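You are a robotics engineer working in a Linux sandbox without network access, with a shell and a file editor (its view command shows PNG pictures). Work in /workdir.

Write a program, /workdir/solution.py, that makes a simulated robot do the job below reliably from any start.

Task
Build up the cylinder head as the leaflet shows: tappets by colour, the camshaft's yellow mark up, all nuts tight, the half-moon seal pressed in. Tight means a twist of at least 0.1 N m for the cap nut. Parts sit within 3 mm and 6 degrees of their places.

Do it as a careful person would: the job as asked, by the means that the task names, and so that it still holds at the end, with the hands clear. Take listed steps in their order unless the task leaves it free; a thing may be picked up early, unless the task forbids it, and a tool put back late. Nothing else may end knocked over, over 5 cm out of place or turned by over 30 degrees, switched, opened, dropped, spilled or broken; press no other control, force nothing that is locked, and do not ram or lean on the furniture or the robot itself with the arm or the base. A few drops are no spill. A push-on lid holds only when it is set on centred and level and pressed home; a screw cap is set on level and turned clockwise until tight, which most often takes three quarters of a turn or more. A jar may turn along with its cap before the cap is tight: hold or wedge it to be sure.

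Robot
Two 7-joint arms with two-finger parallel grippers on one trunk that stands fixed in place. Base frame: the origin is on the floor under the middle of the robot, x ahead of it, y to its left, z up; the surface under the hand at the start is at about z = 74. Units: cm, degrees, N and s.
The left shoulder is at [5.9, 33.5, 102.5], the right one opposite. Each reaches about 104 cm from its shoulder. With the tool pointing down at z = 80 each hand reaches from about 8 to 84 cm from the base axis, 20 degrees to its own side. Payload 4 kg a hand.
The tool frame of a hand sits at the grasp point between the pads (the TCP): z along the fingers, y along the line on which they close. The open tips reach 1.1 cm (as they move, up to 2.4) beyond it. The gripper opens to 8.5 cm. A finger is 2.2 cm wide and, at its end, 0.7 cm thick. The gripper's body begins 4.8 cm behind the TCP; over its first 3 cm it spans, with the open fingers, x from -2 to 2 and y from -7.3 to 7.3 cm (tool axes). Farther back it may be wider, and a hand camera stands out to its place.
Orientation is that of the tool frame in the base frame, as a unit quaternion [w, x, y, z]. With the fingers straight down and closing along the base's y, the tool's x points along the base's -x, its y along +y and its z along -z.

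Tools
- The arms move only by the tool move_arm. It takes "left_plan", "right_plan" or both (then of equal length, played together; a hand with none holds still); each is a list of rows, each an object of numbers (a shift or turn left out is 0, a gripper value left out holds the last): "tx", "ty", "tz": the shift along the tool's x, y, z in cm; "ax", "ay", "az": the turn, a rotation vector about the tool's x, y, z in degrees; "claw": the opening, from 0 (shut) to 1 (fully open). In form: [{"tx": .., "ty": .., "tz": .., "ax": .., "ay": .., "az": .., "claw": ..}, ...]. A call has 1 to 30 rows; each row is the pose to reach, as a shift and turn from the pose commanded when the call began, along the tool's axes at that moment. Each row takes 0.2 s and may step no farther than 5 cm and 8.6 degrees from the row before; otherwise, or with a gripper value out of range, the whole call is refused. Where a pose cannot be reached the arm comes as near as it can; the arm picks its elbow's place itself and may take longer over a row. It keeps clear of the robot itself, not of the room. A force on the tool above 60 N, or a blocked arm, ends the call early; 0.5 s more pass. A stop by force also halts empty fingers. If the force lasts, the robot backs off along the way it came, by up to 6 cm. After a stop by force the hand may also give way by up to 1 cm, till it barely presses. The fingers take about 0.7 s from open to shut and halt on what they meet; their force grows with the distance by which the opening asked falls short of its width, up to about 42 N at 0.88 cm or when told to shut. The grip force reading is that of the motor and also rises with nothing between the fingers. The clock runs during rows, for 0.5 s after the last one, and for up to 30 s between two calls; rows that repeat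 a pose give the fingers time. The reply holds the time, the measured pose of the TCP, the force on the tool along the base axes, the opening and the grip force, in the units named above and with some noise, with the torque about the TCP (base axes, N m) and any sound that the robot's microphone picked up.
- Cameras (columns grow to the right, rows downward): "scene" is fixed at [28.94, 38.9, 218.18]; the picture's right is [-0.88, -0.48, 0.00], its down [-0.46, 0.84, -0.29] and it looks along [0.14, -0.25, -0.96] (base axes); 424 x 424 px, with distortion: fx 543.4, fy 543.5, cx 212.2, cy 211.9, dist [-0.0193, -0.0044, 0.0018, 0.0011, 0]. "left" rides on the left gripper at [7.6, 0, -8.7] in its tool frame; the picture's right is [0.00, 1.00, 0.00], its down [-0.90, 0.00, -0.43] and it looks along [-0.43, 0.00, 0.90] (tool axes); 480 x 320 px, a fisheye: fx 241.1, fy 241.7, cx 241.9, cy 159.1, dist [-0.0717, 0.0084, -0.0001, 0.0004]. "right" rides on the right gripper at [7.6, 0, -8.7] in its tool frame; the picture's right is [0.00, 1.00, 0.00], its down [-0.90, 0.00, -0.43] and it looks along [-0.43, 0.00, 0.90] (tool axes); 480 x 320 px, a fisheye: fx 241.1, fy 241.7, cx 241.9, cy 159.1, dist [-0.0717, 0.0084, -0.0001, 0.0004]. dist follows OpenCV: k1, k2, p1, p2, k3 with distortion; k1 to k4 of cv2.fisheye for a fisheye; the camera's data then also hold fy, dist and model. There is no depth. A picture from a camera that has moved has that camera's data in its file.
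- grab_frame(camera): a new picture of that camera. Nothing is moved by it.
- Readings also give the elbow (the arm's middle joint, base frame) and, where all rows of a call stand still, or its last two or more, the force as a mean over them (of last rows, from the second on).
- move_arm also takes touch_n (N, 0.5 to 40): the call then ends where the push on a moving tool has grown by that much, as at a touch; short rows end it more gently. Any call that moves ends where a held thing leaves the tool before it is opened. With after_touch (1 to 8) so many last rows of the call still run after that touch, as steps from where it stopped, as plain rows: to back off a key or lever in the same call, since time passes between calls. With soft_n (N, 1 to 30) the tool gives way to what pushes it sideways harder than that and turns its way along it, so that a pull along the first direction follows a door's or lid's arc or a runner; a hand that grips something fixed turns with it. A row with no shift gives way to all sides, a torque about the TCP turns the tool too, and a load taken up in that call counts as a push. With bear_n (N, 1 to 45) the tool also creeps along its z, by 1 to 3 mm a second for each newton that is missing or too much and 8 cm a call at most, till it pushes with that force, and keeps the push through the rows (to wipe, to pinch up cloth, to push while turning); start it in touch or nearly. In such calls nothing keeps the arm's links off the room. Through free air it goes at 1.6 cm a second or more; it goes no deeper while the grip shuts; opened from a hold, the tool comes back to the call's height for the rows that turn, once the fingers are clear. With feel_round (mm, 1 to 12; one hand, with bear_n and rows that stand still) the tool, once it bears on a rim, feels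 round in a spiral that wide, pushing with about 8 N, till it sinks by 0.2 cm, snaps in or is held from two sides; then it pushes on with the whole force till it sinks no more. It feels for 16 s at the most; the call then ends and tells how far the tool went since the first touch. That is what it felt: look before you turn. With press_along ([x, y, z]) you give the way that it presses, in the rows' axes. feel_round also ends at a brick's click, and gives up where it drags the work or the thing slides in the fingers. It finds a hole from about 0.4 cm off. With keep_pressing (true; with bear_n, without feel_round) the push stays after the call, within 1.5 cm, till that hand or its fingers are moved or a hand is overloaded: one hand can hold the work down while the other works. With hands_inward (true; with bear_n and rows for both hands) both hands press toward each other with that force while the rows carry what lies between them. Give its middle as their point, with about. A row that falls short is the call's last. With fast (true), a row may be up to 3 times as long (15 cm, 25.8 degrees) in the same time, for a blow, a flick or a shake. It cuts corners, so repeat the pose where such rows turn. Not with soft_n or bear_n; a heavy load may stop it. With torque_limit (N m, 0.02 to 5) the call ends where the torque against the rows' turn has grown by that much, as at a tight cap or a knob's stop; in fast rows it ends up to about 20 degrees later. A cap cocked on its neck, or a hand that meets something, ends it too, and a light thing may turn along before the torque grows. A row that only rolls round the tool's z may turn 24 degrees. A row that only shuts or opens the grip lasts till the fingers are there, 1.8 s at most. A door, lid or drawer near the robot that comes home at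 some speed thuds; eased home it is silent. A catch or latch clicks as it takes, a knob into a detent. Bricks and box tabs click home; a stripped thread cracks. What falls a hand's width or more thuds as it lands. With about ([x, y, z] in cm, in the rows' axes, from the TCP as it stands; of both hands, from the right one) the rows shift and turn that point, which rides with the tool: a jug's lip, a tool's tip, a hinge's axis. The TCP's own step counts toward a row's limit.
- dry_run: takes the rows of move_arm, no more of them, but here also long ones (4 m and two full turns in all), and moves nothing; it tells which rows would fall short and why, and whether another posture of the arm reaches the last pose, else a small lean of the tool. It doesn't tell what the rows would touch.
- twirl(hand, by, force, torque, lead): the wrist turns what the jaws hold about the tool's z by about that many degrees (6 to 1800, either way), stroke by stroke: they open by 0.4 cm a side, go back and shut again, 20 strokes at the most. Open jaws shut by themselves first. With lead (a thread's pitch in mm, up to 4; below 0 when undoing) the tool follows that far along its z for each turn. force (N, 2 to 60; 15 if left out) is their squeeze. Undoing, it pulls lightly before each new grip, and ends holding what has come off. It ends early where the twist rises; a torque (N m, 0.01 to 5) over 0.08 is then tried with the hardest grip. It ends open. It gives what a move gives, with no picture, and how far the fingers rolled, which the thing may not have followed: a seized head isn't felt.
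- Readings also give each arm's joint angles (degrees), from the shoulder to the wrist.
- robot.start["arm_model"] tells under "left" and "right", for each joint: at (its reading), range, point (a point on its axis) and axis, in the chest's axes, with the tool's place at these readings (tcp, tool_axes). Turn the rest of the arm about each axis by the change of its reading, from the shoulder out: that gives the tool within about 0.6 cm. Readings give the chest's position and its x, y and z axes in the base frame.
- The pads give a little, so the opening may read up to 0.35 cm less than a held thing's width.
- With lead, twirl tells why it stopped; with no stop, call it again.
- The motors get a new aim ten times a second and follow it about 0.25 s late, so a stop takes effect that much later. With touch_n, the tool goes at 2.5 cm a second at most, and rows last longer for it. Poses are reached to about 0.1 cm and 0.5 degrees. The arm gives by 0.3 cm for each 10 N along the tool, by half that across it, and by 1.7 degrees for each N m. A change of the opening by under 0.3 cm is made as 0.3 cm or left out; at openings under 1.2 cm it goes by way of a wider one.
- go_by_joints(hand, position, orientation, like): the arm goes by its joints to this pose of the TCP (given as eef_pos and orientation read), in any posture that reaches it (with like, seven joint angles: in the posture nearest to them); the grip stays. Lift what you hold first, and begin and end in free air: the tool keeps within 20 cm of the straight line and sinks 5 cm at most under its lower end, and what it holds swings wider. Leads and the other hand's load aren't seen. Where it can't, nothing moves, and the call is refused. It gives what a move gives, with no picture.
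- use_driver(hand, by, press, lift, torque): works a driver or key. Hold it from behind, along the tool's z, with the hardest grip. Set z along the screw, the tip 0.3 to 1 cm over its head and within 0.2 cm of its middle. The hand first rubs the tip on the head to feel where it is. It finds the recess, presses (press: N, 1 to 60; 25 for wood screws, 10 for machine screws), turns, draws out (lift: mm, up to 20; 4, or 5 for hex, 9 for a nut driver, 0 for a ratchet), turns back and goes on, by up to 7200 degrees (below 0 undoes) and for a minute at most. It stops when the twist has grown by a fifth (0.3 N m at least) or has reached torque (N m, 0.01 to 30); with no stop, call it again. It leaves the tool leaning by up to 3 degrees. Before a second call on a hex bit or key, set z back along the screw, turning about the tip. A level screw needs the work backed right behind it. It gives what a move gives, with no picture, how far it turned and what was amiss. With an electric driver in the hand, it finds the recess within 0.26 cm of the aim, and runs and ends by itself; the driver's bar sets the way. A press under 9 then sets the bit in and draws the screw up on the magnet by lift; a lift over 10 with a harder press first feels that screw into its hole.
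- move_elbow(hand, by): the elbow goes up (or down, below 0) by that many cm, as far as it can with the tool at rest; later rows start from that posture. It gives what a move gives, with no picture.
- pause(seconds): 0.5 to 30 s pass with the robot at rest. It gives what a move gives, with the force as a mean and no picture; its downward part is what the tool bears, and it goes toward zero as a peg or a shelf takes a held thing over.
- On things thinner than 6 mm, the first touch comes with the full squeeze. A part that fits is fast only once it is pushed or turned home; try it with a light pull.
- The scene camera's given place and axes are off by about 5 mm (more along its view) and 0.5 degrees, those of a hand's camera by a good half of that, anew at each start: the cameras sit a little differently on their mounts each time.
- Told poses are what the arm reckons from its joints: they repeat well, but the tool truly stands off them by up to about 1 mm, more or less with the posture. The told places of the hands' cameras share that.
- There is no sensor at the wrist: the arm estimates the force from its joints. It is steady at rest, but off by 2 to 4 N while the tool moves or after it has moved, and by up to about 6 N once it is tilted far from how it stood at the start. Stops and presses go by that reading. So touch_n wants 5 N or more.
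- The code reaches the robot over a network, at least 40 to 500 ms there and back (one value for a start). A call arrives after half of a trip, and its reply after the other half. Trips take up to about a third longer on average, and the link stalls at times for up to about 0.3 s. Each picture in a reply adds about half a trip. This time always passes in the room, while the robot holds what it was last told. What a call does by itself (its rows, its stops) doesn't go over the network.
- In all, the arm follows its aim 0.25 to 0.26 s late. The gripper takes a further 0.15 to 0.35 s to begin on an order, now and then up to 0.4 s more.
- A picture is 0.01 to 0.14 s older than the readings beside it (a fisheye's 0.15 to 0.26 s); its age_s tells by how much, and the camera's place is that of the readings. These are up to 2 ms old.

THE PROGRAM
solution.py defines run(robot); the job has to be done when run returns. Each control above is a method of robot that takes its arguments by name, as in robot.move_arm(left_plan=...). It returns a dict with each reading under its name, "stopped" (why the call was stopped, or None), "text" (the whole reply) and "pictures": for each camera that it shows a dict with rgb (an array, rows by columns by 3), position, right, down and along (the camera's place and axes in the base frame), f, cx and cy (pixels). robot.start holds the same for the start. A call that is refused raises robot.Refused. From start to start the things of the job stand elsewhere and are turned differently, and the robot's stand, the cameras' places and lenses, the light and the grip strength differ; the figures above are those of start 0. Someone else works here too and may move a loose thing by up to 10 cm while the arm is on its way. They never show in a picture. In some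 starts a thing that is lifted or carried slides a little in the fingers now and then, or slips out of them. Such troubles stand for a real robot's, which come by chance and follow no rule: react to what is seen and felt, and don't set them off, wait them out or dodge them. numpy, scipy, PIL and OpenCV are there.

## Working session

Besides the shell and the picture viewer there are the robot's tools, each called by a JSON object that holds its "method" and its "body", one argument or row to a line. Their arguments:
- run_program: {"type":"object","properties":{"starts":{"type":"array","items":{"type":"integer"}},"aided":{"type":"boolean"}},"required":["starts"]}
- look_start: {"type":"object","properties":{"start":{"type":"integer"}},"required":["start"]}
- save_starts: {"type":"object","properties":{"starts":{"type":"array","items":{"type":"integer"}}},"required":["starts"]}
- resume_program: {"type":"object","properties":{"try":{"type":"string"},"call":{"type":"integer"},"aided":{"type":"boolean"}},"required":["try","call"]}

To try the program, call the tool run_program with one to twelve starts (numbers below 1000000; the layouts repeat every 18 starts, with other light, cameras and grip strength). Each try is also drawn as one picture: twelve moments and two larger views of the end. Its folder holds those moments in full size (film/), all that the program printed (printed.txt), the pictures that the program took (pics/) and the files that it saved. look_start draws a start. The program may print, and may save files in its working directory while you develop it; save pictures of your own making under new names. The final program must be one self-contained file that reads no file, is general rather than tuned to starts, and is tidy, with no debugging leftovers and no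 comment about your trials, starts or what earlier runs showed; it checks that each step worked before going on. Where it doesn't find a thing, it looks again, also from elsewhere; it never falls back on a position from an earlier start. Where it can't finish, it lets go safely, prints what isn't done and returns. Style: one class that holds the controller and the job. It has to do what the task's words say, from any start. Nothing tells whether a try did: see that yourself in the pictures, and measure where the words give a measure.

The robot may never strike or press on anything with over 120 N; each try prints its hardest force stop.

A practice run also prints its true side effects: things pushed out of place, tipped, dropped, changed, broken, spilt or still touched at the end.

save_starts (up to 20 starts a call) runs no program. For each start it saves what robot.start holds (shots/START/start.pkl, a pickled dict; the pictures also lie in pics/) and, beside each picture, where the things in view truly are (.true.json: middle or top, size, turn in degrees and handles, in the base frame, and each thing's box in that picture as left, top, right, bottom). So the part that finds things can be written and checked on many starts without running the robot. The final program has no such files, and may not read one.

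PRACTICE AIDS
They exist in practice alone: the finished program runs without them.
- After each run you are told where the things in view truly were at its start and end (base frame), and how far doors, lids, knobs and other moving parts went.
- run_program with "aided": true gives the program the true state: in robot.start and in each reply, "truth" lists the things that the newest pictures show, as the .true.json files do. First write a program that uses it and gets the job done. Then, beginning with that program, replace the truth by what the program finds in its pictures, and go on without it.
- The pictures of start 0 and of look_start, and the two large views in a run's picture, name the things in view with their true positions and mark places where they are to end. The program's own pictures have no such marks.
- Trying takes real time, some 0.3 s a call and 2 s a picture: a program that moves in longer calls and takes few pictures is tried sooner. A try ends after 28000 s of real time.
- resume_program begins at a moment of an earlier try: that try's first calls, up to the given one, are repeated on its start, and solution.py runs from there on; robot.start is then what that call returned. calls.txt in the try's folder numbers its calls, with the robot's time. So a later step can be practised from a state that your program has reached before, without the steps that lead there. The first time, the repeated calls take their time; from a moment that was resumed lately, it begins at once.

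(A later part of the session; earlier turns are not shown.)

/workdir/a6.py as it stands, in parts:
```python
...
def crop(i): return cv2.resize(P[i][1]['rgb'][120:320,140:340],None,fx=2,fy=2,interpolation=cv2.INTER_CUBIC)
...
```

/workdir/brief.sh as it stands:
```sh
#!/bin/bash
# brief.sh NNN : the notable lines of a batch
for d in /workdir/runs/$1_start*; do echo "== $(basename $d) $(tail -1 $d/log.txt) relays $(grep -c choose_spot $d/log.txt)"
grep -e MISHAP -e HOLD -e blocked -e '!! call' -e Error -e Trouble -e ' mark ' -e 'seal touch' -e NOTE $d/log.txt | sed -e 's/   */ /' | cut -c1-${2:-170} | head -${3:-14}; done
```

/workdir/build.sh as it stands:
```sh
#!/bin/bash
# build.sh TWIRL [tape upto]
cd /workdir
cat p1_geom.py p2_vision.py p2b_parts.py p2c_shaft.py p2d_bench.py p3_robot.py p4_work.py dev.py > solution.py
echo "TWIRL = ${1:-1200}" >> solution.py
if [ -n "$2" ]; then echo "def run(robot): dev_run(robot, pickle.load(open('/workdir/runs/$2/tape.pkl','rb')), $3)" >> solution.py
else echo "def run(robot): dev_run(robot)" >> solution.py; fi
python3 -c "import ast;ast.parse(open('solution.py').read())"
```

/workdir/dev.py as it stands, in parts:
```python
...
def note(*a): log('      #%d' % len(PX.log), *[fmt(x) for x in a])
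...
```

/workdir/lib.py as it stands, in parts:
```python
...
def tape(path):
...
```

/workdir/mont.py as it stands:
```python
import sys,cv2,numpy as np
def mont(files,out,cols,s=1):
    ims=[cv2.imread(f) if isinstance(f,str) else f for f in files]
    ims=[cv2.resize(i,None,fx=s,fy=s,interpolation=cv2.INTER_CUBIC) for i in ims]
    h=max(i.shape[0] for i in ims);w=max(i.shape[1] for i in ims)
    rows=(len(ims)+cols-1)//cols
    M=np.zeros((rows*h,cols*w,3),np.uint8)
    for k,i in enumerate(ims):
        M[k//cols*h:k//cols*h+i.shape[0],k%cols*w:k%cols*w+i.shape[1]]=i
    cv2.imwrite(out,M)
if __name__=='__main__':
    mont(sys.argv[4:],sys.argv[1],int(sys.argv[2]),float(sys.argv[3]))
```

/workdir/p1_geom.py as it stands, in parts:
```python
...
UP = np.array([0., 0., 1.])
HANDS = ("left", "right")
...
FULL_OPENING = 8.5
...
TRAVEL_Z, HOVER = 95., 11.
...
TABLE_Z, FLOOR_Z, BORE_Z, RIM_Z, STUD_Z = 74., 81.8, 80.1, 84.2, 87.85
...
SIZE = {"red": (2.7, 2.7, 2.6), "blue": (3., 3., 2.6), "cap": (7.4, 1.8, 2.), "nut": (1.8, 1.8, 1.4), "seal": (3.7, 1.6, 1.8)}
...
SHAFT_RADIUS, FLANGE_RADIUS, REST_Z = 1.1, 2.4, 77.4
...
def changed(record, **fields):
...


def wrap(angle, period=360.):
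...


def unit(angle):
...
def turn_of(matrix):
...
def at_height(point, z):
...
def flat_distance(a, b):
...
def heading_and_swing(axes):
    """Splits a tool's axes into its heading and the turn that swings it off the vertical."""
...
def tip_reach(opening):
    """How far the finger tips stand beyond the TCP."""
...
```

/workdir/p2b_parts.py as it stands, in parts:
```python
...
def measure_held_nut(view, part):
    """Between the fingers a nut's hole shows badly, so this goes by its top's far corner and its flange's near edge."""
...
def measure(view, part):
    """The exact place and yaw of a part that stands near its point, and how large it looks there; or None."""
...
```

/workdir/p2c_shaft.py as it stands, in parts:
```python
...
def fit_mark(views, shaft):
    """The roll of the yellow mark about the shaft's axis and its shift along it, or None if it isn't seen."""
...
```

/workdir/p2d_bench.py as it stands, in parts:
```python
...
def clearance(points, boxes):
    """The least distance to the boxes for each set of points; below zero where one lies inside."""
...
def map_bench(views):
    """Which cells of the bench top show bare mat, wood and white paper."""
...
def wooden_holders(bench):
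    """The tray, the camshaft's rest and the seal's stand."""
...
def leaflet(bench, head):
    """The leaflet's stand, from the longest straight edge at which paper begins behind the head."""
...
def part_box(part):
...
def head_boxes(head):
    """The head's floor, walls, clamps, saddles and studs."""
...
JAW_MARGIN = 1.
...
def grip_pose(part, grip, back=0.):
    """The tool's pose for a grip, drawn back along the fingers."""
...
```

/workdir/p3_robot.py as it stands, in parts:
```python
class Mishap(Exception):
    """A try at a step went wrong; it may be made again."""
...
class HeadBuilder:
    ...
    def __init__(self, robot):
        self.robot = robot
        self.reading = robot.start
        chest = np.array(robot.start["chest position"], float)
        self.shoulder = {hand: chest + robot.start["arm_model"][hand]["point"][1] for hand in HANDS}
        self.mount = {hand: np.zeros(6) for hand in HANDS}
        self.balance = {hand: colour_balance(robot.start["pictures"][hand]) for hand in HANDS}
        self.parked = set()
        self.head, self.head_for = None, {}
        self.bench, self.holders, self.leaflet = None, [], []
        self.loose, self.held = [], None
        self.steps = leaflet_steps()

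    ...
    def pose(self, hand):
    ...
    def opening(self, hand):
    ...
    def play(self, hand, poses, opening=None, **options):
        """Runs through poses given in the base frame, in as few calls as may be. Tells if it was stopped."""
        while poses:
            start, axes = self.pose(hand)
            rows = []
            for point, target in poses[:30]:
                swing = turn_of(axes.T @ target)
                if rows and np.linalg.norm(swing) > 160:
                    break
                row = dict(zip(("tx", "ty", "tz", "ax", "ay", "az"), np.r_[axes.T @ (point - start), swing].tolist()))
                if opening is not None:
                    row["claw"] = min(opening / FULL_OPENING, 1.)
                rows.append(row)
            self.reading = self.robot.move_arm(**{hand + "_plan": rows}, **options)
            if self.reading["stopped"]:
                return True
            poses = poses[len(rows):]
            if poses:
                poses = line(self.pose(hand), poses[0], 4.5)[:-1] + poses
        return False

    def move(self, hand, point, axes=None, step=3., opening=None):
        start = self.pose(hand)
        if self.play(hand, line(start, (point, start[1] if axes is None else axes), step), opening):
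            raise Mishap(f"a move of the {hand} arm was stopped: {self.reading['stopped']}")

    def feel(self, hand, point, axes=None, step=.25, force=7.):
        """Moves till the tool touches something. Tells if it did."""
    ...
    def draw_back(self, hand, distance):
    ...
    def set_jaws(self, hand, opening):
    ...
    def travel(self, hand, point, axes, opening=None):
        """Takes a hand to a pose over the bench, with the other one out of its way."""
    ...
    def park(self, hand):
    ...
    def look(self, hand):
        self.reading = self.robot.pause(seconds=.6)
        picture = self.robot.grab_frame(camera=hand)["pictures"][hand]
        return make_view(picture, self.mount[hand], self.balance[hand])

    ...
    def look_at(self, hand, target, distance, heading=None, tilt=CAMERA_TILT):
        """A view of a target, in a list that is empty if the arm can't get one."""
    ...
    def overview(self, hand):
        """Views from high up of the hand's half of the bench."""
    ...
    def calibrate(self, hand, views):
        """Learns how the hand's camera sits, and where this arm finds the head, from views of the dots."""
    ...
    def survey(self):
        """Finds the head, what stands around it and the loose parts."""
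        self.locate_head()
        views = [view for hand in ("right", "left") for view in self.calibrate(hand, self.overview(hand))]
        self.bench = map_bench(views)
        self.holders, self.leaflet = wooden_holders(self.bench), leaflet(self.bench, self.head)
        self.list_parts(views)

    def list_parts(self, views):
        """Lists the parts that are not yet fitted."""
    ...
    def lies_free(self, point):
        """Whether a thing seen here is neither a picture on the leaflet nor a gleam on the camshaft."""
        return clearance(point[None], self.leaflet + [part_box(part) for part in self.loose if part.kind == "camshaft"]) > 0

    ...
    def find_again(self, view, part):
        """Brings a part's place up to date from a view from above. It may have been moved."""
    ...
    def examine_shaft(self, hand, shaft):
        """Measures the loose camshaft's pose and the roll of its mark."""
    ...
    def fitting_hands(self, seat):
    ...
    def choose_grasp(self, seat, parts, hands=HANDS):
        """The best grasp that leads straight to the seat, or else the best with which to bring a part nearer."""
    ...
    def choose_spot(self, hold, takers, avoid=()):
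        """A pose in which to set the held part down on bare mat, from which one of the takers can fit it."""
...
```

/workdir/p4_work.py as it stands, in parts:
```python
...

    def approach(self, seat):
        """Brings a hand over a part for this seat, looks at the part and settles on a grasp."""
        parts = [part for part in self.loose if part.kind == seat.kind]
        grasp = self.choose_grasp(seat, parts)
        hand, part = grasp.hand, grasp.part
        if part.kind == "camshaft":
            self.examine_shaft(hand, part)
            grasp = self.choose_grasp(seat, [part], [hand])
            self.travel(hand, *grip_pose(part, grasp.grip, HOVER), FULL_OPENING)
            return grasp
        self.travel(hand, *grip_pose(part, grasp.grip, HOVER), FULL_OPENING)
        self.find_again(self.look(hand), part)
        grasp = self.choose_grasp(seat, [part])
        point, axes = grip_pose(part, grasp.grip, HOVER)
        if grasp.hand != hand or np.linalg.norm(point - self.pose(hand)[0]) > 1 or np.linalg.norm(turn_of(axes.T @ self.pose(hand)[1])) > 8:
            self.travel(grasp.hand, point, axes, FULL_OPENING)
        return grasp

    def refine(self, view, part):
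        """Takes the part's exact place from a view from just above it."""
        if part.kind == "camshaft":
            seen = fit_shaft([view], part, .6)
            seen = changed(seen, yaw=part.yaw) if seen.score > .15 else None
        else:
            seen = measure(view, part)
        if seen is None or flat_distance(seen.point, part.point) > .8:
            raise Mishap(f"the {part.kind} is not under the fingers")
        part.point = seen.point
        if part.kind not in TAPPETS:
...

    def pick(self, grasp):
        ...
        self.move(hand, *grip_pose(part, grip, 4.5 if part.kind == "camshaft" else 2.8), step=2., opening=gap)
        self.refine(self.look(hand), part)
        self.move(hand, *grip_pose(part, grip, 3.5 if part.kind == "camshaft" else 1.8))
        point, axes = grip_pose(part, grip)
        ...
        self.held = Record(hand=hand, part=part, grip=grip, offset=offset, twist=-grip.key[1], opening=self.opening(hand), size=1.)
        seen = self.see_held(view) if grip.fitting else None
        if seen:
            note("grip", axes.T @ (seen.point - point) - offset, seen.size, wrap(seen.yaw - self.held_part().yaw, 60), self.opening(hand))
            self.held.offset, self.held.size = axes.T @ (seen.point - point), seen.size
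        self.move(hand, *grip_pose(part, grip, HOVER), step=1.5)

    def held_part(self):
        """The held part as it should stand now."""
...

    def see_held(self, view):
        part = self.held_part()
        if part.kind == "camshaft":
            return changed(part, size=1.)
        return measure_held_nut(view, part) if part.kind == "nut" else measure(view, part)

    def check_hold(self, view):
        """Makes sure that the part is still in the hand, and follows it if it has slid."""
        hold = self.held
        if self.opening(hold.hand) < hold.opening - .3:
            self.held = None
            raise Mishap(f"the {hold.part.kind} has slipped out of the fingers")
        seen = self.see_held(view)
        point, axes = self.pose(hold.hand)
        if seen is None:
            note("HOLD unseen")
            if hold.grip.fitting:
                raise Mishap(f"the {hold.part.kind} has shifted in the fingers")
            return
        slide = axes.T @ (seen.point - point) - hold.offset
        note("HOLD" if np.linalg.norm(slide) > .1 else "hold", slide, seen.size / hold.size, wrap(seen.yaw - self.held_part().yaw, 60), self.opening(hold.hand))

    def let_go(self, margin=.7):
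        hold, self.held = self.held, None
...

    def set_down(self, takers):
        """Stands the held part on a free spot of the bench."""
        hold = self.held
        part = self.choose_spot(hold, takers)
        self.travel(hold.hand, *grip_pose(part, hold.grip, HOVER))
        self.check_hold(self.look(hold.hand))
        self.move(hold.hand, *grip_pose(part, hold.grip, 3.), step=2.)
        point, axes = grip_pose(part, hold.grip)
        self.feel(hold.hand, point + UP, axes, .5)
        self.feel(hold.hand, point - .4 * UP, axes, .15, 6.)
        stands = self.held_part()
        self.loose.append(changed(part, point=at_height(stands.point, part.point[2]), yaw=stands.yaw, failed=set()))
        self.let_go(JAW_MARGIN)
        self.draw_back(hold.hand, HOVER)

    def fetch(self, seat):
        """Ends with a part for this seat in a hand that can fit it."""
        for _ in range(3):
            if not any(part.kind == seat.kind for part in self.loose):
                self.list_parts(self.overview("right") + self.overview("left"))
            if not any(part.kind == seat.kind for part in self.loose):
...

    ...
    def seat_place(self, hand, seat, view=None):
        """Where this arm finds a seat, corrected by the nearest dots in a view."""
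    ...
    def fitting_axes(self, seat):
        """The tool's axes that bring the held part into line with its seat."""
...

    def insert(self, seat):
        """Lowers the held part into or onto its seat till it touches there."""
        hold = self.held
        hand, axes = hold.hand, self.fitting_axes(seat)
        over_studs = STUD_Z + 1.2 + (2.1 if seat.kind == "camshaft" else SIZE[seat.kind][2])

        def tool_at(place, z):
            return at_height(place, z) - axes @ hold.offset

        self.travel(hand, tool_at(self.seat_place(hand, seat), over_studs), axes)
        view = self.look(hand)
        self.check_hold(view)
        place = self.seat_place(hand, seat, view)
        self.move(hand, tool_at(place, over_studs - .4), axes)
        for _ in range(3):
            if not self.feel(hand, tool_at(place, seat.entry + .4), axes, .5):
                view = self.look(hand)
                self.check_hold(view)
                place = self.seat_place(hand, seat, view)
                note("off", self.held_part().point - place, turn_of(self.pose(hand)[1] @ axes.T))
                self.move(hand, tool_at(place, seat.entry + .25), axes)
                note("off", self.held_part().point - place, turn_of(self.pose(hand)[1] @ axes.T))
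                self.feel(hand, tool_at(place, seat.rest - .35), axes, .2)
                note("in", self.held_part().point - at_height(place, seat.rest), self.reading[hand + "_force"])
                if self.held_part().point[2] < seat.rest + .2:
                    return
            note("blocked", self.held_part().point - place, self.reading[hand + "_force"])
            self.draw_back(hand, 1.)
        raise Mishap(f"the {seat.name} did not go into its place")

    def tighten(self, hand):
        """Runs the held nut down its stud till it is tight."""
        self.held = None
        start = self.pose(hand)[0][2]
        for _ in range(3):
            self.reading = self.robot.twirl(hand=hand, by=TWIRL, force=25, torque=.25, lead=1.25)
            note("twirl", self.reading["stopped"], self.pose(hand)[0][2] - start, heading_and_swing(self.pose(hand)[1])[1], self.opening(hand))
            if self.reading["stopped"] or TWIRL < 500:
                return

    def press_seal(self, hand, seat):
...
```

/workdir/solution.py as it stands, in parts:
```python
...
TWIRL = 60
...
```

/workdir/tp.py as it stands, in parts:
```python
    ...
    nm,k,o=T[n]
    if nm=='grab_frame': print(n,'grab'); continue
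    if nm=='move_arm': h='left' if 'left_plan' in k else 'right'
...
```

```bash
cd /workdir && cp p4_work.py p4_old.txt && python3 - <<'E'
s=open('p4_work.py').read()
def sub(a,b,new):
    global s
    i=s.index(a); j=s.index(b,i) if b else len(s); s=s[:i]+new+s[j:]
sub('    def approach','    def refine','''    def approach(self, seat):
        """Brings a hand over a part for this seat, looks at the part and settles on a grasp."""
        grasp = self.choose_grasp(seat, [part for part in self.loose if part.kind == seat.kind])
        hand, part = grasp.hand, grasp.part
        if part.kind != "camshaft":
            self.travel(hand, *grip_pose(part, grasp.grip, HOVER), FULL_OPENING)
            self.find_again(self.look(hand), part)
        elif not self.in_saddles(part):
            self.examine_shaft(hand, part)
        grasp = self.choose_grasp(seat, [part])
        point, axes = grip_pose(part, grasp.grip, HOVER)
        here, present = self.pose(grasp.hand)
        if np.linalg.norm(point - here) > 1 or np.linalg.norm(turn_of(axes.T @ present)) > 8:
            self.travel(grasp.hand, point, axes, FULL_OPENING)
        return grasp

    def in_saddles(self, part):
        return part.kind == "camshaft" and part.point[2] > FLOOR_Z

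''')
s=s.replace('''        self.refine(self.look(hand), part)
''','''        if not self.in_saddles(part):
            self.refine(self.look(hand), part)
''')
sub('        seen = self.see_held(view) if','    def held_part','''        seen = self.see_held(view)
        if seen and flat_distance(seen.point, part.point) < .4:
            note("grip", axes.T @ (seen.point - point) - offset, seen.size, wrap(seen.yaw - self.held_part().yaw, 60), self.opening(hand))
            self.held.offset, self.held.size = axes.T @ (seen.point - point), seen.size
        self.move(hand, *grip_pose(part, grip, HOVER), step=1.5)

''')
sub('    def see_held','    def let_go','''    def see_held(self, view):
        part = self.held_part()
        if part.kind == "camshaft":
            return changed(part, size=1.)
        seen = measure_held_nut(view, part) if part.kind == "nut" else measure(view, part)
        if seen and part.kind == "seal":
            closing = self.pose(self.held.hand)[1][:, 1]
            return changed(seen, point=seen.point - (seen.point - part.point) @ closing * closing, size=1.)
        return seen

    def check_hold(self, view):
        """Makes sure that the part still sits in the hand as it was gripped."""
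        hold = self.held
        seen = self.see_held(view)
        point, axes = self.pose(hold.hand)
        slide = axes.T @ (seen.point - point) - hold.offset if seen else None
        note("hold" if seen and np.linalg.norm(slide) < .15 else "HOLD", slide, seen and seen.size / hold.size, self.opening(hold.hand) - hold.opening)
        if seen is None or np.linalg.norm(slide) > .22:
            raise Mishap(f"the {hold.part.kind} has slid in the fingers")
        hold.offset = hold.offset + .7 * slide

''')
sub('    def set_down','    def fetch','''    def set_down(self, takers):
        """Stands the held part on a free spot of the bench; the camshaft goes back where it lay."""
        hold, taken = self.held, []
        for _ in range(3):
            part = hold.part if hold.part.kind == "camshaft" else self.choose_spot(hold, takers, taken)
            point, axes = grip_pose(part, hold.grip)
            self.travel(hold.hand, *grip_pose(part, hold.grip, HOVER))
            note("relay", self.see_held(self.look(hold.hand)), self.held_part().point)
            self.move(hold.hand, *grip_pose(part, hold.grip, 5.), step=2.)
            self.feel(hold.hand, point + .6 * UP, axes, .5) or self.feel(hold.hand, point - .6 * UP, axes, .2, 6.)
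            if self.pose(hold.hand)[0][2] < point[2] + 1.:
                break
            taken.append(part.point)
            self.draw_back(hold.hand, 5.)
        stands = self.held_part()
        self.loose.append(changed(part, point=at_height(stands.point, part.point[2]), yaw=stands.yaw, failed=set()))
        self.let_go(JAW_MARGIN + .6)
        self.draw_back(hold.hand, HOVER)

''')
s=s.replace('''                self.list_parts(self.overview("right") + self.overview("left"))''','''                self.take_stock(self.overview("right") + self.overview("left"))''')
sub('    def insert',None,'''    def insert(self, seat):
        """Lowers the held part into or onto its seat till it touches there."""
        hold = self.held
        hand, axes, heavy = hold.hand, self.fitting_axes(seat), seat.kind == "camshaft"
        over_studs = STUD_Z + 1.2 + (FLANGE_RADIUS if heavy else SIZE[seat.kind][2])

        def tool_at(z):
            return at_height(place, z) - axes @ hold.offset

        def aim():
            view = self.look(hand)
            self.check_hold(view)
            return self.seat_place(hand, seat, view)

        def is_down():
            note("in", self.held_part().point - at_height(place, seat.rest), self.reading[hand + "_force"])
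            return self.held_part().point[2] < seat.rest + (.45 if heavy else .25)

        place = self.seat_place(hand, seat)
        self.travel(hand, tool_at(over_studs), axes)
        place = aim()
        self.move(hand, tool_at(over_studs - .4), axes)
        for _ in range(3):
            if not self.feel(hand, tool_at(seat.entry + .4), axes, .5):
                place = aim()
                self.move(hand, tool_at(seat.entry + .25), axes)
                self.feel(hand, tool_at(seat.rest - .35), axes, .2)
                if is_down():
                    return self.move(hand, tool_at(seat.rest), axes) if heavy else None
                self.play(hand, [self.pose(hand)] * 2, bear_n=8, feel_round=3)
                note("blocked, felt round")
                if is_down():
                    return
            note("blocked", self.held_part().point - place, self.reading[hand + "_force"])
            self.draw_back(hand, 1.)
        raise Mishap(f"the {seat.name} did not go into its place")

    def tighten(self, hand):
        """Runs the held nut down its stud till it is tight."""
        self.held = None
        start = self.pose(hand)[0]
        stops = 0
        for _ in range(6):
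            self.reading = self.robot.twirl(hand=hand, by=TWIRL, force=25, torque=.25, lead=1.25)
            note("twirl", self.reading["stopped"], self.pose(hand)[0] - start, heading_and_swing(self.pose(hand)[1])[1], self.opening(hand))
            stops += bool(self.reading["stopped"])
            if stops == 2 or TWIRL < 500:
                return

    def press_seal(self, hand, seat):
        """Presses on the seal with the shut fingers till it snaps home."""
        axes = self.pose(hand)[1]
        home = self.seat_place(hand, seat) + tip_reach(0) * UP
        self.move(hand, home + 2.5 * UP, axes, opening=0.)
        self.set_jaws(hand, 0.)
        self.feel(hand, home - .2 * UP, axes, .2, 6.)
        note("seal touch", self.pose(hand)[0] - home)
        for force in (20, 30, 38, 45):
            self.play(hand, [self.pose(hand)] * 6, bear_n=force)
            note("seal", force, self.pose(hand)[0] - home, self.reading[hand + "_force"], self.reading.get("heard"))
            if "snap" in str(self.reading.get("heard")):
                break
        self.draw_back(hand, 1.)
        self.feel(hand, home - .5 * UP, axes, .15, 6.)
        note("seal touch", self.pose(hand)[0] - home)
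        self.draw_back(hand, 3.)

    def check_shaft(self, hand, seat):
        """Makes sure that the camshaft lies in its saddles with the mark up; if not, it counts as loose again."""
        shaft = Record(kind="camshaft", point=self.seat_place(hand, seat), yaw=self.head_for[hand].yaw + 90, pitch=0., roll=0., failed=set())
        mark = fit_mark(self.look_at(hand, shaft.point + 11 * unit(shaft.yaw), 24), shaft)
        note("mark", mark)
        if mark and (abs(mark.roll) > 3 or abs(mark.shift) > .25):
            self.loose.append(changed(shaft, point=shaft.point + mark.shift * unit(shaft.yaw), roll=float(np.clip(mark.roll, -20, 20))))
            raise Mishap("the camshaft's mark is not in its place")

    def fit(self, seat):
        self.fetch(seat)
        hand = self.held.hand
        self.insert(seat)
        if seat.kind == "nut":
            self.tighten(hand)
        else:
            self.let_go()
        self.draw_back(hand, 3.)
        if seat.kind == "camshaft":
            return self.check_shaft(hand, seat)
        place = self.seat_place(hand, seat)
        seen = measure(self.look(hand), Record(kind=seat.kind, point=place, yaw=self.head.yaw))
        note("seated", seen and seen.point - place, seen and seen.size)
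        if seat.kind == "seal":
            self.press_seal(hand, seat)

    def recover(self):
        """Brings the hands into a safe state after a mishap."""
        for hand in set(HANDS) - self.parked:
            if self.held is None:
                self.set_jaws(hand, min(self.opening(hand) + JAW_MARGIN, FULL_OPENING))
            if self.pose(hand)[0][2] < 88:
                self.draw_back(hand, HOVER)
        if self.held:
            self.set_down(HANDS)

    def build(self):
        self.survey()
        for step in self.steps:
            for seat in sorted(step, key=lambda seat: len(self.fitting_hands(seat))):
                for _ in range(6):
                    try:
                        self.recover() if _ else None
                        self.fit(seat)
                        seat.done = True
                        break
                    except Mishap as mishap:
                        note("MISHAP", seat.name, mishap)
                else:
                    self.recover()
        for hand in HANDS:
            self.park(hand)
''')
open('p4_work.py','w').write(s)

s=open('p3_robot.py').read()
s=s.replace('''            self.reading = self.robot.move_arm(**{hand + "_plan": rows}, **options)
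''','''            self.reading = self.robot.move_arm(**{hand + "_plan": rows}, **options)
            self.notice_loss()
''')
s=s.replace('''    def move(self, hand''','''    def notice_loss(self):
        """Notices from the fingers' opening that the held part has slipped out."""
        hold = self.held
        if hold and (self.opening(hold.hand) < hold.opening - .4 or "left the" in str(self.reading["stopped"])):
            self.held = None
            note("NOTE lost", self.pose(hold.hand)[0], self.reading["stopped"], self.reading.get("heard"), self.opening(hold.hand))
            self.look(hold.hand)
            raise Mishap(f"the {hold.part.kind} has slipped out of the fingers")

    def move(self, hand''')
s=s.replace('''        self.reading = self.robot.pause(seconds=.6)
''','''        self.reading = self.robot.pause(seconds=.6)
        self.notice_loss()
''')
s=s.replace('''        views = [view for hand in ("right", "left") for view in self.calibrate(hand, self.overview(hand))]
        self.bench = map_bench(views)
        self.holders, self.leaflet = wooden_holders(self.bench), leaflet(self.bench, self.head)
''','''        self.take_stock([view for hand in ("right", "left") for view in self.calibrate(hand, self.overview(hand))])

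    def take_stock(self, views):
        self.bench = map_bench(views)
        self.holders, self.leaflet = wooden_holders(self.bench), self.leaflet or leaflet(self.bench, self.head)
''')
s=s.replace('''        """Whether a thing seen here is neither a picture on the leaflet nor a gleam on the camshaft."""
        return clearance(point[None], self.leaflet + [part_box(part) for part in self.loose if part.kind == "camshaft"]) > 0''',
'''        """Whether a thing seen here is neither a picture on the leaflet nor a gleam on the head or the camshaft."""
        shafts = [part_box(part) for part in self.loose if part.kind == "camshaft"]
        return clearance(point[None], self.leaflet + head_boxes(self.head)[:1] + shafts) > 0''')
open('p3_robot.py','w').write(s)
E
./build.sh 60
```

```text
(no output)
```

{"method": "run_program", "body": {
  "starts": [4,5,6,7,8,9]
}}

```text
start 4: the program ran to its end; ended at 1070 s after 596 calls; force stops 0; side effects: none; picture: runs/012_start4/film.png
truly, at the start (base frame, cm): inlet tappet middle [64.6, 34.9, 75.3], turned 156.0 degrees; exhaust tappet middle [48.9, 42.0, 75.3], turned -152.0 degrees; inlet tappet middle [47.6, 24.2, 76.1], turned -88.0 degrees; exhaust tappet middle [50.3, 47.5, 75.3], turned -76.0 degrees; inlet tappet middle [67.3, 12.6, 75.3], turned -125.0 degrees; exhaust tappet middle [47.1, 29.7, 76.1], turned -84.0 degrees; camshaft middle [37.4, -1.7, 77.4], turned -84.0 degrees; bearing cap middle [69.4, -10.9, 75.0], turned 14.0 degrees; bearing cap middle [65.8, 1.9, 75.0], turned 142.0 degrees; bearing cap middle [63.0, -19.8, 75.0], turned -38.0 degrees; cap nut middle [46.3, -21.6, 74.7], turned -33.0 degrees; cap nut middle [38.2, -20.4, 74.7], turned 77.0 degrees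; cap nut middle [49.9, -34.6, 74.7], turned -50.0 degrees; cap nut middle [37.6, -35.0, 74.7], turned -45.0 degrees; cap nut middle [66.5, -34.8, 74.7], turned -19.0 degrees; cap nut middle [54.0, -52.1, 74.7], turned -16.0 degrees
truly, at the end (base frame, cm): inlet tappet middle [54.2, -8.4, 81.4], turned 69.0 degrees; exhaust tappet middle [52.9, 3.9, 81.4], turned 54.0 degrees; inlet tappet middle [53.3, 0.3, 81.4], turned -153.0 degrees; exhaust tappet middle [53.8, -4.9, 81.4], turned -126.0 degrees; camshaft middle [53.3, -0.2, 84.2], turned -84.0 degrees; bearing cap middle [54.4, -11.0, 85.2], turned 96.0 degrees; bearing cap middle [53.6, -2.3, 85.2], turned 96.0 degrees; bearing cap middle [52.6, 6.5, 85.2], turned -84.0 degrees; cap nut middle [55.1, 6.7, 87.6], turned 69.0 degrees; cap nut middle [50.2, 6.2, 87.6], turned -61.0 degrees; cap nut middle [56.0, -2.0, 87.6], turned -58.0 degrees; cap nut middle [51.0, -2.5, 87.6], turned -56.0 degrees; cap nut middle [51.9, -11.3, 87.6], turned -64.0 degrees; cap nut middle [56.9, -10.8, 87.6], turned -6.0 degrees; half-moon seal middle [55.1, -17.8, 83.2], turned -85.0 degrees

start 5: the program ran to its end; ended at 1465 s after 970 calls; force stops 0; side effects: none; picture: runs/012_start5/film.png
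truly, at the start (base frame, cm): inlet tappet middle [80.3, 10.6, 75.3], turned -139.0 degrees; exhaust tappet middle [61.3, 33.9, 76.1], turned -104.0 degrees; inlet tappet middle [58.6, 23.2, 76.1], turned -104.0 degrees; exhaust tappet middle [83.5, 24.0, 75.3], turned -98.0 degrees; inlet tappet middle [69.3, 5.2, 75.3], turned -104.0 degrees; exhaust tappet middle [59.9, 28.6, 76.1], turned -104.0 degrees; camshaft middle [40.2, 2.3, 77.4], turned -104.0 degrees; bearing cap middle [27.6, -41.6, 75.0], turned -153.0 degrees; bearing cap middle [36.6, -51.8, 75.0], turned -61.0 degrees; bearing cap middle [54.3, -37.9, 75.0], turned -62.0 degrees; cap nut middle [52.0, -25.0, 74.7], turned -43.0 degrees; cap nut middle [51.7, -21.0, 74.7], turned -21.0 degrees; cap nut middle [37.6, -28.0, 74.7], turned 67.0 degrees; cap nut middle [33.1, -20.9, 74.7], turned 173.0 degrees; cap nut middle [61.4, -30.6, 74.7], turned 79.0 degrees; cap nut middle [47.5, -26.5, 74.7], turned -109.0 degrees
truly, at the end (base frame, cm): exhaust tappet middle [52.4, -14.8, 81.4], turned 138.0 degrees; exhaust tappet middle [56.7, 2.3, 81.4], turned 162.0 degrees; camshaft middle [55.7, -1.7, 84.2], turned -104.0 degrees; bearing cap middle [27.6, -41.6, 75.0], turned -153.0 degrees; bearing cap middle [55.2, -3.7, 85.2], turned -104.0 degrees; bearing cap middle [53.1, -12.3, 85.2], turned 76.0 degrees; cap nut middle [54.9, 5.4, 87.6], turned 68.0 degrees; cap nut middle [59.7, 4.2, 87.6], turned -55.0 degrees; cap nut middle [50.6, -11.7, 87.6], turned -4.0 degrees; cap nut middle [57.6, -4.3, 87.6], turned 114.0 degrees; cap nut middle [52.7, -3.1, 87.6], turned 3.0 degrees; cap nut middle [55.5, -12.9, 87.6], turned -128.0 degrees; half-moon seal middle [51.4, -18.9, 83.2],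 turned 77.0 degrees

start 6: the program ran to its end; ended at 919 s after 648 calls; force stops 0; side effects: none; picture: runs/012_start6/film.png
truly, at the start (base frame, cm): inlet tappet middle [52.8, 24.3, 76.1], turned -85.0 degrees; exhaust tappet middle [35.6, 24.1, 75.3], turned -86.0 degrees; inlet tappet middle [47.0, 18.2, 76.1], turned -85.0 degrees; exhaust tappet middle [52.3, 29.8, 76.1], turned -85.0 degrees; inlet tappet middle [40.8, 13.2, 75.3], turned -110.0 degrees; exhaust tappet middle [46.5, 23.7, 76.1], turned -85.0 degrees; camshaft middle [36.5, -7.6, 77.4], turned -85.0 degrees; bearing cap middle [69.1, -38.9, 75.0], turned 89.0 degrees; bearing cap middle [66.0, -31.6, 75.0], turned -174.0 degrees; bearing cap middle [63.9, -21.7, 75.0], turned -4.0 degrees; cap nut middle [56.1, -26.6, 74.7], turned -90.0 degrees; cap nut middle [52.1, -29.7, 74.7], turned 131.0 degrees; cap nut middle [56.3, -31.2, 74.7], turned -63.0 degrees; cap nut middle [43.9, -33.3, 74.7], turned -50.0 degrees; cap nut middle [47.3, -41.0, 74.7], turned 78.0 degrees; cap nut middle [49.8, -34.5, 74.7], turned 171.0 degrees
truly, at the end (base frame, cm): inlet tappet middle [53.2, -14.6, 81.4], turned -156.0 degrees; exhaust tappet middle [53.7, -19.7, 81.4], turned -51.0 degrees; inlet tappet middle [52.4, -5.8, 81.4], turned -153.0 degrees; exhaust tappet middle [52.9, -11.0, 81.4], turned -157.0 degrees; inlet tappet middle [51.6, 3.0, 81.4], turned 156.0 degrees; exhaust tappet middle [52.0, -2.2, 81.4], turned -155.0 degrees; camshaft middle [52.4, -6.2, 84.2], turned -85.0 degrees; bearing cap middle [52.6, -8.4, 85.2], turned -84.0 degrees; bearing cap middle [53.5, -17.2, 85.2], turned -85.0 degrees; bearing cap middle [51.8, 0.4, 85.2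], turned -85.0 degrees; cap nut middle [54.3, 0.6, 87.6], turned -114.0 degrees; cap nut middle [49.3, 0.2, 87.6], turned -171.0 degrees; cap nut middle [55.1, -8.1, 87.6], turned 177.0 degrees; cap nut middle [50.1, -8.6, 87.6], turned -61.0 degrees; cap nut middle [55.9, -16.9, 87.6], turned 48.0 degrees; cap nut middle [50.9, -17.4, 87.6], turned 109.0 degrees

start 7: the program ran to its end; ended at 1151 s after 850 calls; force stops 0; side effects: none; picture: runs/012_start7/film.png
truly, at the start (base frame, cm): inlet tappet middle [49.3, 41.8, 76.1], turned -87.0 degrees; exhaust tappet middle [32.1, 50.5, 75.3], turned -92.0 degrees; inlet tappet middle [43.2, 35.9, 76.1], turned -87.0 degrees; exhaust tappet middle [55.3, 54.2, 75.3], turned 118.0 degrees; inlet tappet middle [49.6, 36.3, 76.1], turned -87.0 degrees; exhaust tappet middle [42.9, 41.7, 76.1], turned -89.0 degrees; camshaft middle [31.6, 10.5, 77.4], turned -87.0 degrees; bearing cap middle [71.5, -25.6, 75.0], turned -104.0 degrees; bearing cap middle [66.2, -7.7, 75.0], turned -155.0 degrees; bearing cap middle [31.9, -18.7, 75.0], turned 156.0 degrees; cap nut middle [35.4, -11.9, 74.7], turned -25.0 degrees; cap nut middle [46.9, -9.6, 74.7], turned -64.0 degrees; cap nut middle [48.2, -16.5, 74.7], turned 115.0 degrees; cap nut middle [51.5, -22.6, 74.7], turned -100.0 degrees; cap nut middle [43.6, -21.9, 74.7], turned -97.0 degrees; cap nut middle [36.5, -26.9, 74.7], turned 132.0 degrees
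truly, at the end (base frame, cm): exhaust tappet middle [32.1, 59.9, 75.4], turned 171.0 degrees; inlet tappet middle [47.5, 11.7, 81.4], turned -172.0 degrees; inlet tappet middle [47.1, 20.5, 81.4], turned 179.0 degrees; camshaft middle [47.6, 11.3, 84.2], turned -87.0 degrees; bearing cap middle [47.7, 9.2, 85.2], turned -87.0 degrees; bearing cap middle [48.1, 0.3, 85.2], turned -87.0 degrees; bearing cap middle [47.3, 17.9, 85.2], turned 93.0 degrees; cap nut middle [38.8, -0.8, 74.8], turned 93.0 degrees; cap nut middle [44.8, 17.8, 87.6], turned 68.0 degrees; cap nut middle [50.2, 9.3, 87.6], turned 74.0 degrees; cap nut middle [50.6, 0.5, 87.6], turned -112.0 degrees; cap nut middle [45.6, 0.2, 87.6], turned -109.0 degrees; cap nut middle [45.2, 9.0, 87.6], turned 77.0 degrees; half-moon seal middle [58.2, -27.9, 74.9], turned 44.0 degrees

    grasp = self.approach(seat)
  File "solution.py", line 1378, in g
    try: r = f(*a, **k)
             ~^^^^^^^^^
  File "solution.py", line 1070, in approach
    grasp = self.choose_grasp(seat, [part for part in self.loose if part.kind == seat.kind])
  File "solution.py", line 1044, in choose_grasp
    raise Trouble(f"no {seat.kind} can be gripped")
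<run_path>.Trouble: no nut can be gripped

start 8: the program ran to its end; ended at 1198 s after 785 calls; force stops 0; side effects: none; picture: runs/012_start8/film.png
truly, at the start (base frame, cm): inlet tappet middle [52.4, 46.4, 76.1], turned -77.0 degrees; exhaust tappet middle [29.2, 43.8, 75.3], turned 27.0 degrees; inlet tappet middle [53.9, 32.0, 75.3], turned 70.0 degrees; exhaust tappet middle [51.2, 51.7, 76.1], turned -77.0 degrees; inlet tappet middle [62.8, 43.7, 75.3], turned 38.0 degrees; exhaust tappet middle [46.4, 45.1, 76.1], turned -56.0 degrees; camshaft middle [40.2, 12.6, 77.4], turned -77.0 degrees; bearing cap middle [59.5, -36.0, 75.0], turned -1.0 degrees; bearing cap middle [65.1, -10.1, 75.0], turned -35.0 degrees; bearing cap middle [42.1, -14.7, 75.0], turned 125.0 degrees; cap nut middle [67.9, -3.4, 74.7], turned 3.0 degrees; cap nut middle [49.8, -12.5, 74.7], turned -69.0 degrees; cap nut middle [48.1, -8.5, 74.7], turned -107.0 degrees; cap nut middle [57.2, -13.0, 74.7], turned -30.0 degrees; cap nut middle [79.1, -20.5, 74.7], turned -33.0 degrees; cap nut middle [56.3, -5.7, 74.7], turned -115.0 degrees
truly, at the end (base frame, cm): inlet tappet middle [55.7, 16.5, 81.4], turned -173.0 degrees; exhaust tappet middle [56.8, 11.4, 81.4], turned -80.0 degrees; exhaust tappet middle [58.8, 2.8, 81.4], turned -176.0 degrees; inlet tappet middle [57.7, 7.9, 81.4], turned -50.0 degrees; exhaust tappet middle [55.0, 20.0, 81.4], turned -147.0 degrees; camshaft middle [55.8, 16.1, 84.2], turned -77.0 degrees; bearing cap middle [58.2, 5.3, 85.2], turned 102.0 degrees; bearing cap middle [54.4, 22.5, 85.2], turned -78.0 degrees; bearing cap middle [56.4, 13.9, 85.2], turned 103.0 degrees; cap nut middle [55.8, 4.8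, 87.6], turned -112.0 degrees; cap nut middle [52.0, 22.0, 87.6], turned -103.0 degrees; cap nut middle [56.8, 23.1, 87.6], turned -161.0 degrees; cap nut middle [58.7, 14.5, 87.6], turned -49.0 degrees; cap nut middle [60.6, 5.9, 87.6], turned -54.0 degrees; cap nut middle [53.9, 13.4, 87.6], turned -165.0 degrees; half-moon seal middle [59.7, -1.3, 83.2], turned -78.0 degrees

start 9: the program ran to its end; ended at 1370 s after 855 calls; force stops 0; side effects: none; picture: runs/012_start9/film.png
truly, at the start (base frame, cm): inlet tappet middle [64.7, 16.8, 76.1], turned -100.0 degrees; exhaust tappet middle [49.6, 22.6, 75.3], turned 104.0 degrees; inlet tappet middle [57.4, 12.5, 76.1], turned -100.0 degrees; exhaust tappet middle [65.7, 22.2, 76.1], turned -100.0 degrees; inlet tappet middle [63.7, 11.4, 76.1], turned -100.0 degrees; exhaust tappet middle [58.5, 18.0, 76.1], turned -104.0 degrees; camshaft middle [40.5, -9.6, 77.4], turned -100.0 degrees; bearing cap middle [67.9, -24.8, 75.0], turned 163.0 degrees; bearing cap middle [38.4, -39.5, 75.0], turned 84.0 degrees; bearing cap middle [63.0, -42.4, 75.0], turned 11.0 degrees; cap nut middle [55.2, -33.3, 74.7], turned -69.0 degrees; cap nut middle [45.7, -31.8, 74.7], turned 1.0 degrees; cap nut middle [42.3, -35.9, 74.7], turned 88.0 degrees; cap nut middle [50.9, -36.7, 74.7], turned -31.0 degrees; cap nut middle [49.3, -41.8, 74.7], turned -102.0 degrees; cap nut middle [45.3, -42.7, 74.7], turned 152.0 degrees
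truly, at the end (base frame, cm):
```

```bash
cd /workdir; ./brief.sh 012 150 24
```

```text
== 012_start4 real 1061.063621044159 sim 1070.2 relays 3
 #260 mark {roll=-1.5 shift=-0.02 score=0.3}
 #499 HOLD None None 0.0
 #499 MISHAP nut 5 the nut has slid in the fingers
 !! call 583 move_arm stopped in row 2 (right hand): it sank and bears again, or is held from two sides; the commanded pose is now the measured one | 
 #584 blocked, felt round
 #591 seal touch [-0.05,0.01,0.68]
 !! call 592 move_arm  | heard snap
 #595 seal touch [0.08,0.1,0.03]
== 012_start5 real 1340.6107940673828 sim 1464.9 relays 4
 #283 MISHAP camshaft the camshaft was not gripped squarely
 #299 MISHAP camshaft the camshaft was not gripped squarely
 #333 mark {roll=-2.5 shift=0.08 score=0.29}
 !! call 346 move_arm stopped in row 8 (right hand): the held thing left the tool; the commanded pose is now the measured one | heard None
 #347 NOTE lost [36.57,-51.84,85.7] stopped in row 8 (right hand): the held thing left the tool; the commanded pose is now the measured one None 6.32
 #349 MISHAP bearing cap 1 the cap has slipped out of the fingers
 #430 HOLD [0.28,-0.01,0.0] 0.97 0.0
 #430 MISHAP bearing cap 2 the cap has slid in the fingers
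 !! call 451 move_arm stopped in row 4 (left hand): the held thing left the tool; the commanded pose is now the measured one | heard None
 #452 NOTE lost [46.92,19.04,81.17] stopped in row 4 (left hand): the held thing left the tool; the commanded pose is now the measured one None 2.84
 #454 MISHAP bearing cap 2 the cap has slipped out of the fingers
 #558 MISHAP bearing cap 3 no cap could be fetched
 #597 MISHAP bearing cap 3 no cap could be fetched
 #637 MISHAP bearing cap 3 no cap could be fetched
 #677 MISHAP bearing cap 3 no cap could be fetched
 #717 MISHAP bearing cap 3 no cap could be fetched
 #757 MISHAP bearing cap 3 no cap could be fetched
 #966 seal touch [-0.01,0.03,0.14]
 !! call 966 move_arm  | heard snap
 #969 seal touch [0.0,0.03,0.01]
== 012_start6 real 916.8798196315765 sim 919.4 relays 4
 #222 HOLD None None 0.0
 #222 MISHAP blue tappet in bore 6 the blue has slid in the fingers
 #288 mark {roll=0.5 shift=0.05 score=0.34}
 #584 HOLD None None 0.08
 #584 MISHAP half-moon seal the seal has slid in the fingers
 #602 MISHAP half-moon seal the seal was not gripped squarely
 #613 MISHAP half-moon seal the seal was not gripped squarely
 #624 MISHAP half-moon seal the seal was not gripped squarely
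 #635 MISHAP half-moon seal the seal was not gripped squarely
 #646 MISHAP half-moon seal the seal was not gripped squarely
== 012_start7 real 1105.1475911140442 sim 1151.3 relays 2
 #83 MISHAP red tappet in bore 1 the red is not under the fingers
 #88 MISHAP red tappet in bore 1 the red is no longer where it was seen
 #228 MISHAP red tappet in bore 5 no red could be fetched
 #268 MISHAP red tappet in bore 5 no red could be fetched
 #308 MISHAP red tappet in bore 5 no red could be fetched
 #348 MISHAP red tappet in bore 5 no red could be fetched
 #389 MISHAP red tappet in bore 5 no red could be fetched
 #429 MISHAP red tappet in bore 5 no red could be fetched
 #488 mark {roll=0.5 shift=0.0 score=0.27}
 !! call 551 move_arm stopped in row 8 (left hand): the held thing left the tool; the commanded pose is now the measured one | heard None
 #552 NOTE lost [31.91,-18.71,86.7] stopped in row 8 (left hand): the held thing left the tool; the commanded pose is now the measured one None 2.33
 #554 MISHAP bearing cap 3 the cap has slipped out of the fingers
 !! call 737 move_arm stopped in row 8 (right hand): the held thing left the tool; the commanded pose is now the measured one | heard None
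 #738 NOTE lost [40.27,3.09,94.93] stopped in row 8 (right hand): the held thing left the tool; the commanded pose is now the measured one None 0.0
 #740 MISHAP nut 5 the nut has slipped out of the fingers
 #778 HOLD [-0.3,-0.0,0.0] 1.01 0.0
 #778 MISHAP nut 5 the nut has slid in the fingers
[851-850 t1151] approach [nut 6] RAISED Trouble('no nut can be gripped')
[813-850 t1151] fit [nut 6] RAISED Trouble('no nut can be gripped')
 raise Trouble(f"no {seat.kind} can be gripped")
<run_path>.Trouble: no nut can be gripped
== 012_start8 real 1169.175973892212 sim 1197.9 relays 7
 !! call 90 move_arm stopped in row 5 (left hand): the held thing left the tool; the commanded pose is now the measured one | heard None
 #91 NOTE lost [62.79,43.69,84.85] stopped in row 5 (left hand): the held thing left the tool; the commanded pose is now the measured one None 0.0
 #93 MISHAP blue tappet in bore 4 the blue has slipped out of the fingers
 #358 mark {roll=0.0 shift=0.03 score=0.33}
 !! call 396 move_arm stopped in row 11 (right hand): the held thing left the tool; the commanded pose is now the measured one | heard thud
 #397 NOTE lost [45.06,-23.09,94.95] stopped in row 11 (right hand): the held thing left the tool; the commanded pose is now the measured one thud 0.0
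 #399 MISHAP bearing cap 3 the cap has slipped out of the fingers
 #744 MISHAP half-moon seal the seal was not gripped squarely
 #779 seal touch [0.03,-0.04,0.72]
 !! call 781 move_arm  | heard snap
 #784 seal touch [0.24,0.13,-0.04]
== 012_start9 real 1258.2812383174896 sim 1370.1 relays 5
 #288 MISHAP camshaft the camshaft was not gripped squarely
 #305 MISHAP camshaft the camshaft was not gripped squarely
 #321 MISHAP camshaft the camshaft was not gripped squarely
 #336 MISHAP camshaft the camshaft was not gripped squarely
 #351 MISHAP camshaft the camshaft was not gripped squarely
 #384 mark {roll=0.0 shift=0.1 score=0.31}
 #451 HOLD [0.25,-0.06,-0.0] 0.97 0.0
 #451 MISHAP bearing cap 3 the cap has slid in the fingers
 !! call 470 move_arm stopped in row 8 (right hand): the held thing left the tool; the commanded pose is now the measured one | heard None
 #471 NOTE lost [71.1,-14.94,85.76] stopped in row 8 (right hand): the held thing left the tool; the commanded pose is now the measured one None 1.25
 #473 MISHAP bearing cap 3 the cap has slipped out of the fingers
 #519 MISHAP bearing cap 3 the cap is not under the fingers
 #524 MISHAP bearing cap 3 the cap is no longer where it was seen
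 #570 MISHAP bearing cap 3 the cap is no longer where it was seen
 #619 MISHAP bearing cap 3 the cap is not under the fingers
 #850 seal touch [0.03,-0.07,0.14]
 !! call 851 move_arm  | heard snap
 #854 seal touch [0.07,-0.06,0.03]
```

```bash
cd /workdir && cat > mp.py <<'E'
# mp.py cols scale crop run:n run:n ...
import sys,pickle,cv2,numpy as np,functools
from mont import mont
load=functools.lru_cache(1)(lambda r:pickle.load(open(f'runs/{r}/tape.pkl','rb')))
ims=[]; crop={'all':(0,320,0,480),'mid':(110,290,140,344),'wide':(40,300,90,394),'tight':(160,270,180,304),'up':(60,260,130,354)}[sys.argv[3]]
for a in sys.argv[4:]:
    if ':' in a: r,a=a.split(':'); r=r.replace('s','_start')
    T=load(r); n=min(int(a),len(T)-1)
    while T[n][0]!='grab_frame': n-=1
    im=np.ascontiguousarray(T[n][2]['pictures'][T[n][1]['camera']]['rgb'][crop[0]:crop[1],crop[2]:crop[3],::-1]); s=float(sys.argv[2])
    im=cv2.resize(im,None,fx=s,fy=s,interpolation=cv2.INTER_CUBIC); cv2.putText(im,r[-2:]+':'+str(n),(3,14),0,.5,(0,255,0)); ims.append(im)
mont(ims,'v/m.png',int(sys.argv[1]),1)
E
python3 mp.py 4 0.85 all 012s5:348 453 012s7:553 739 012s8:92 398 012s9:472 518
```

```text
(no output)
```

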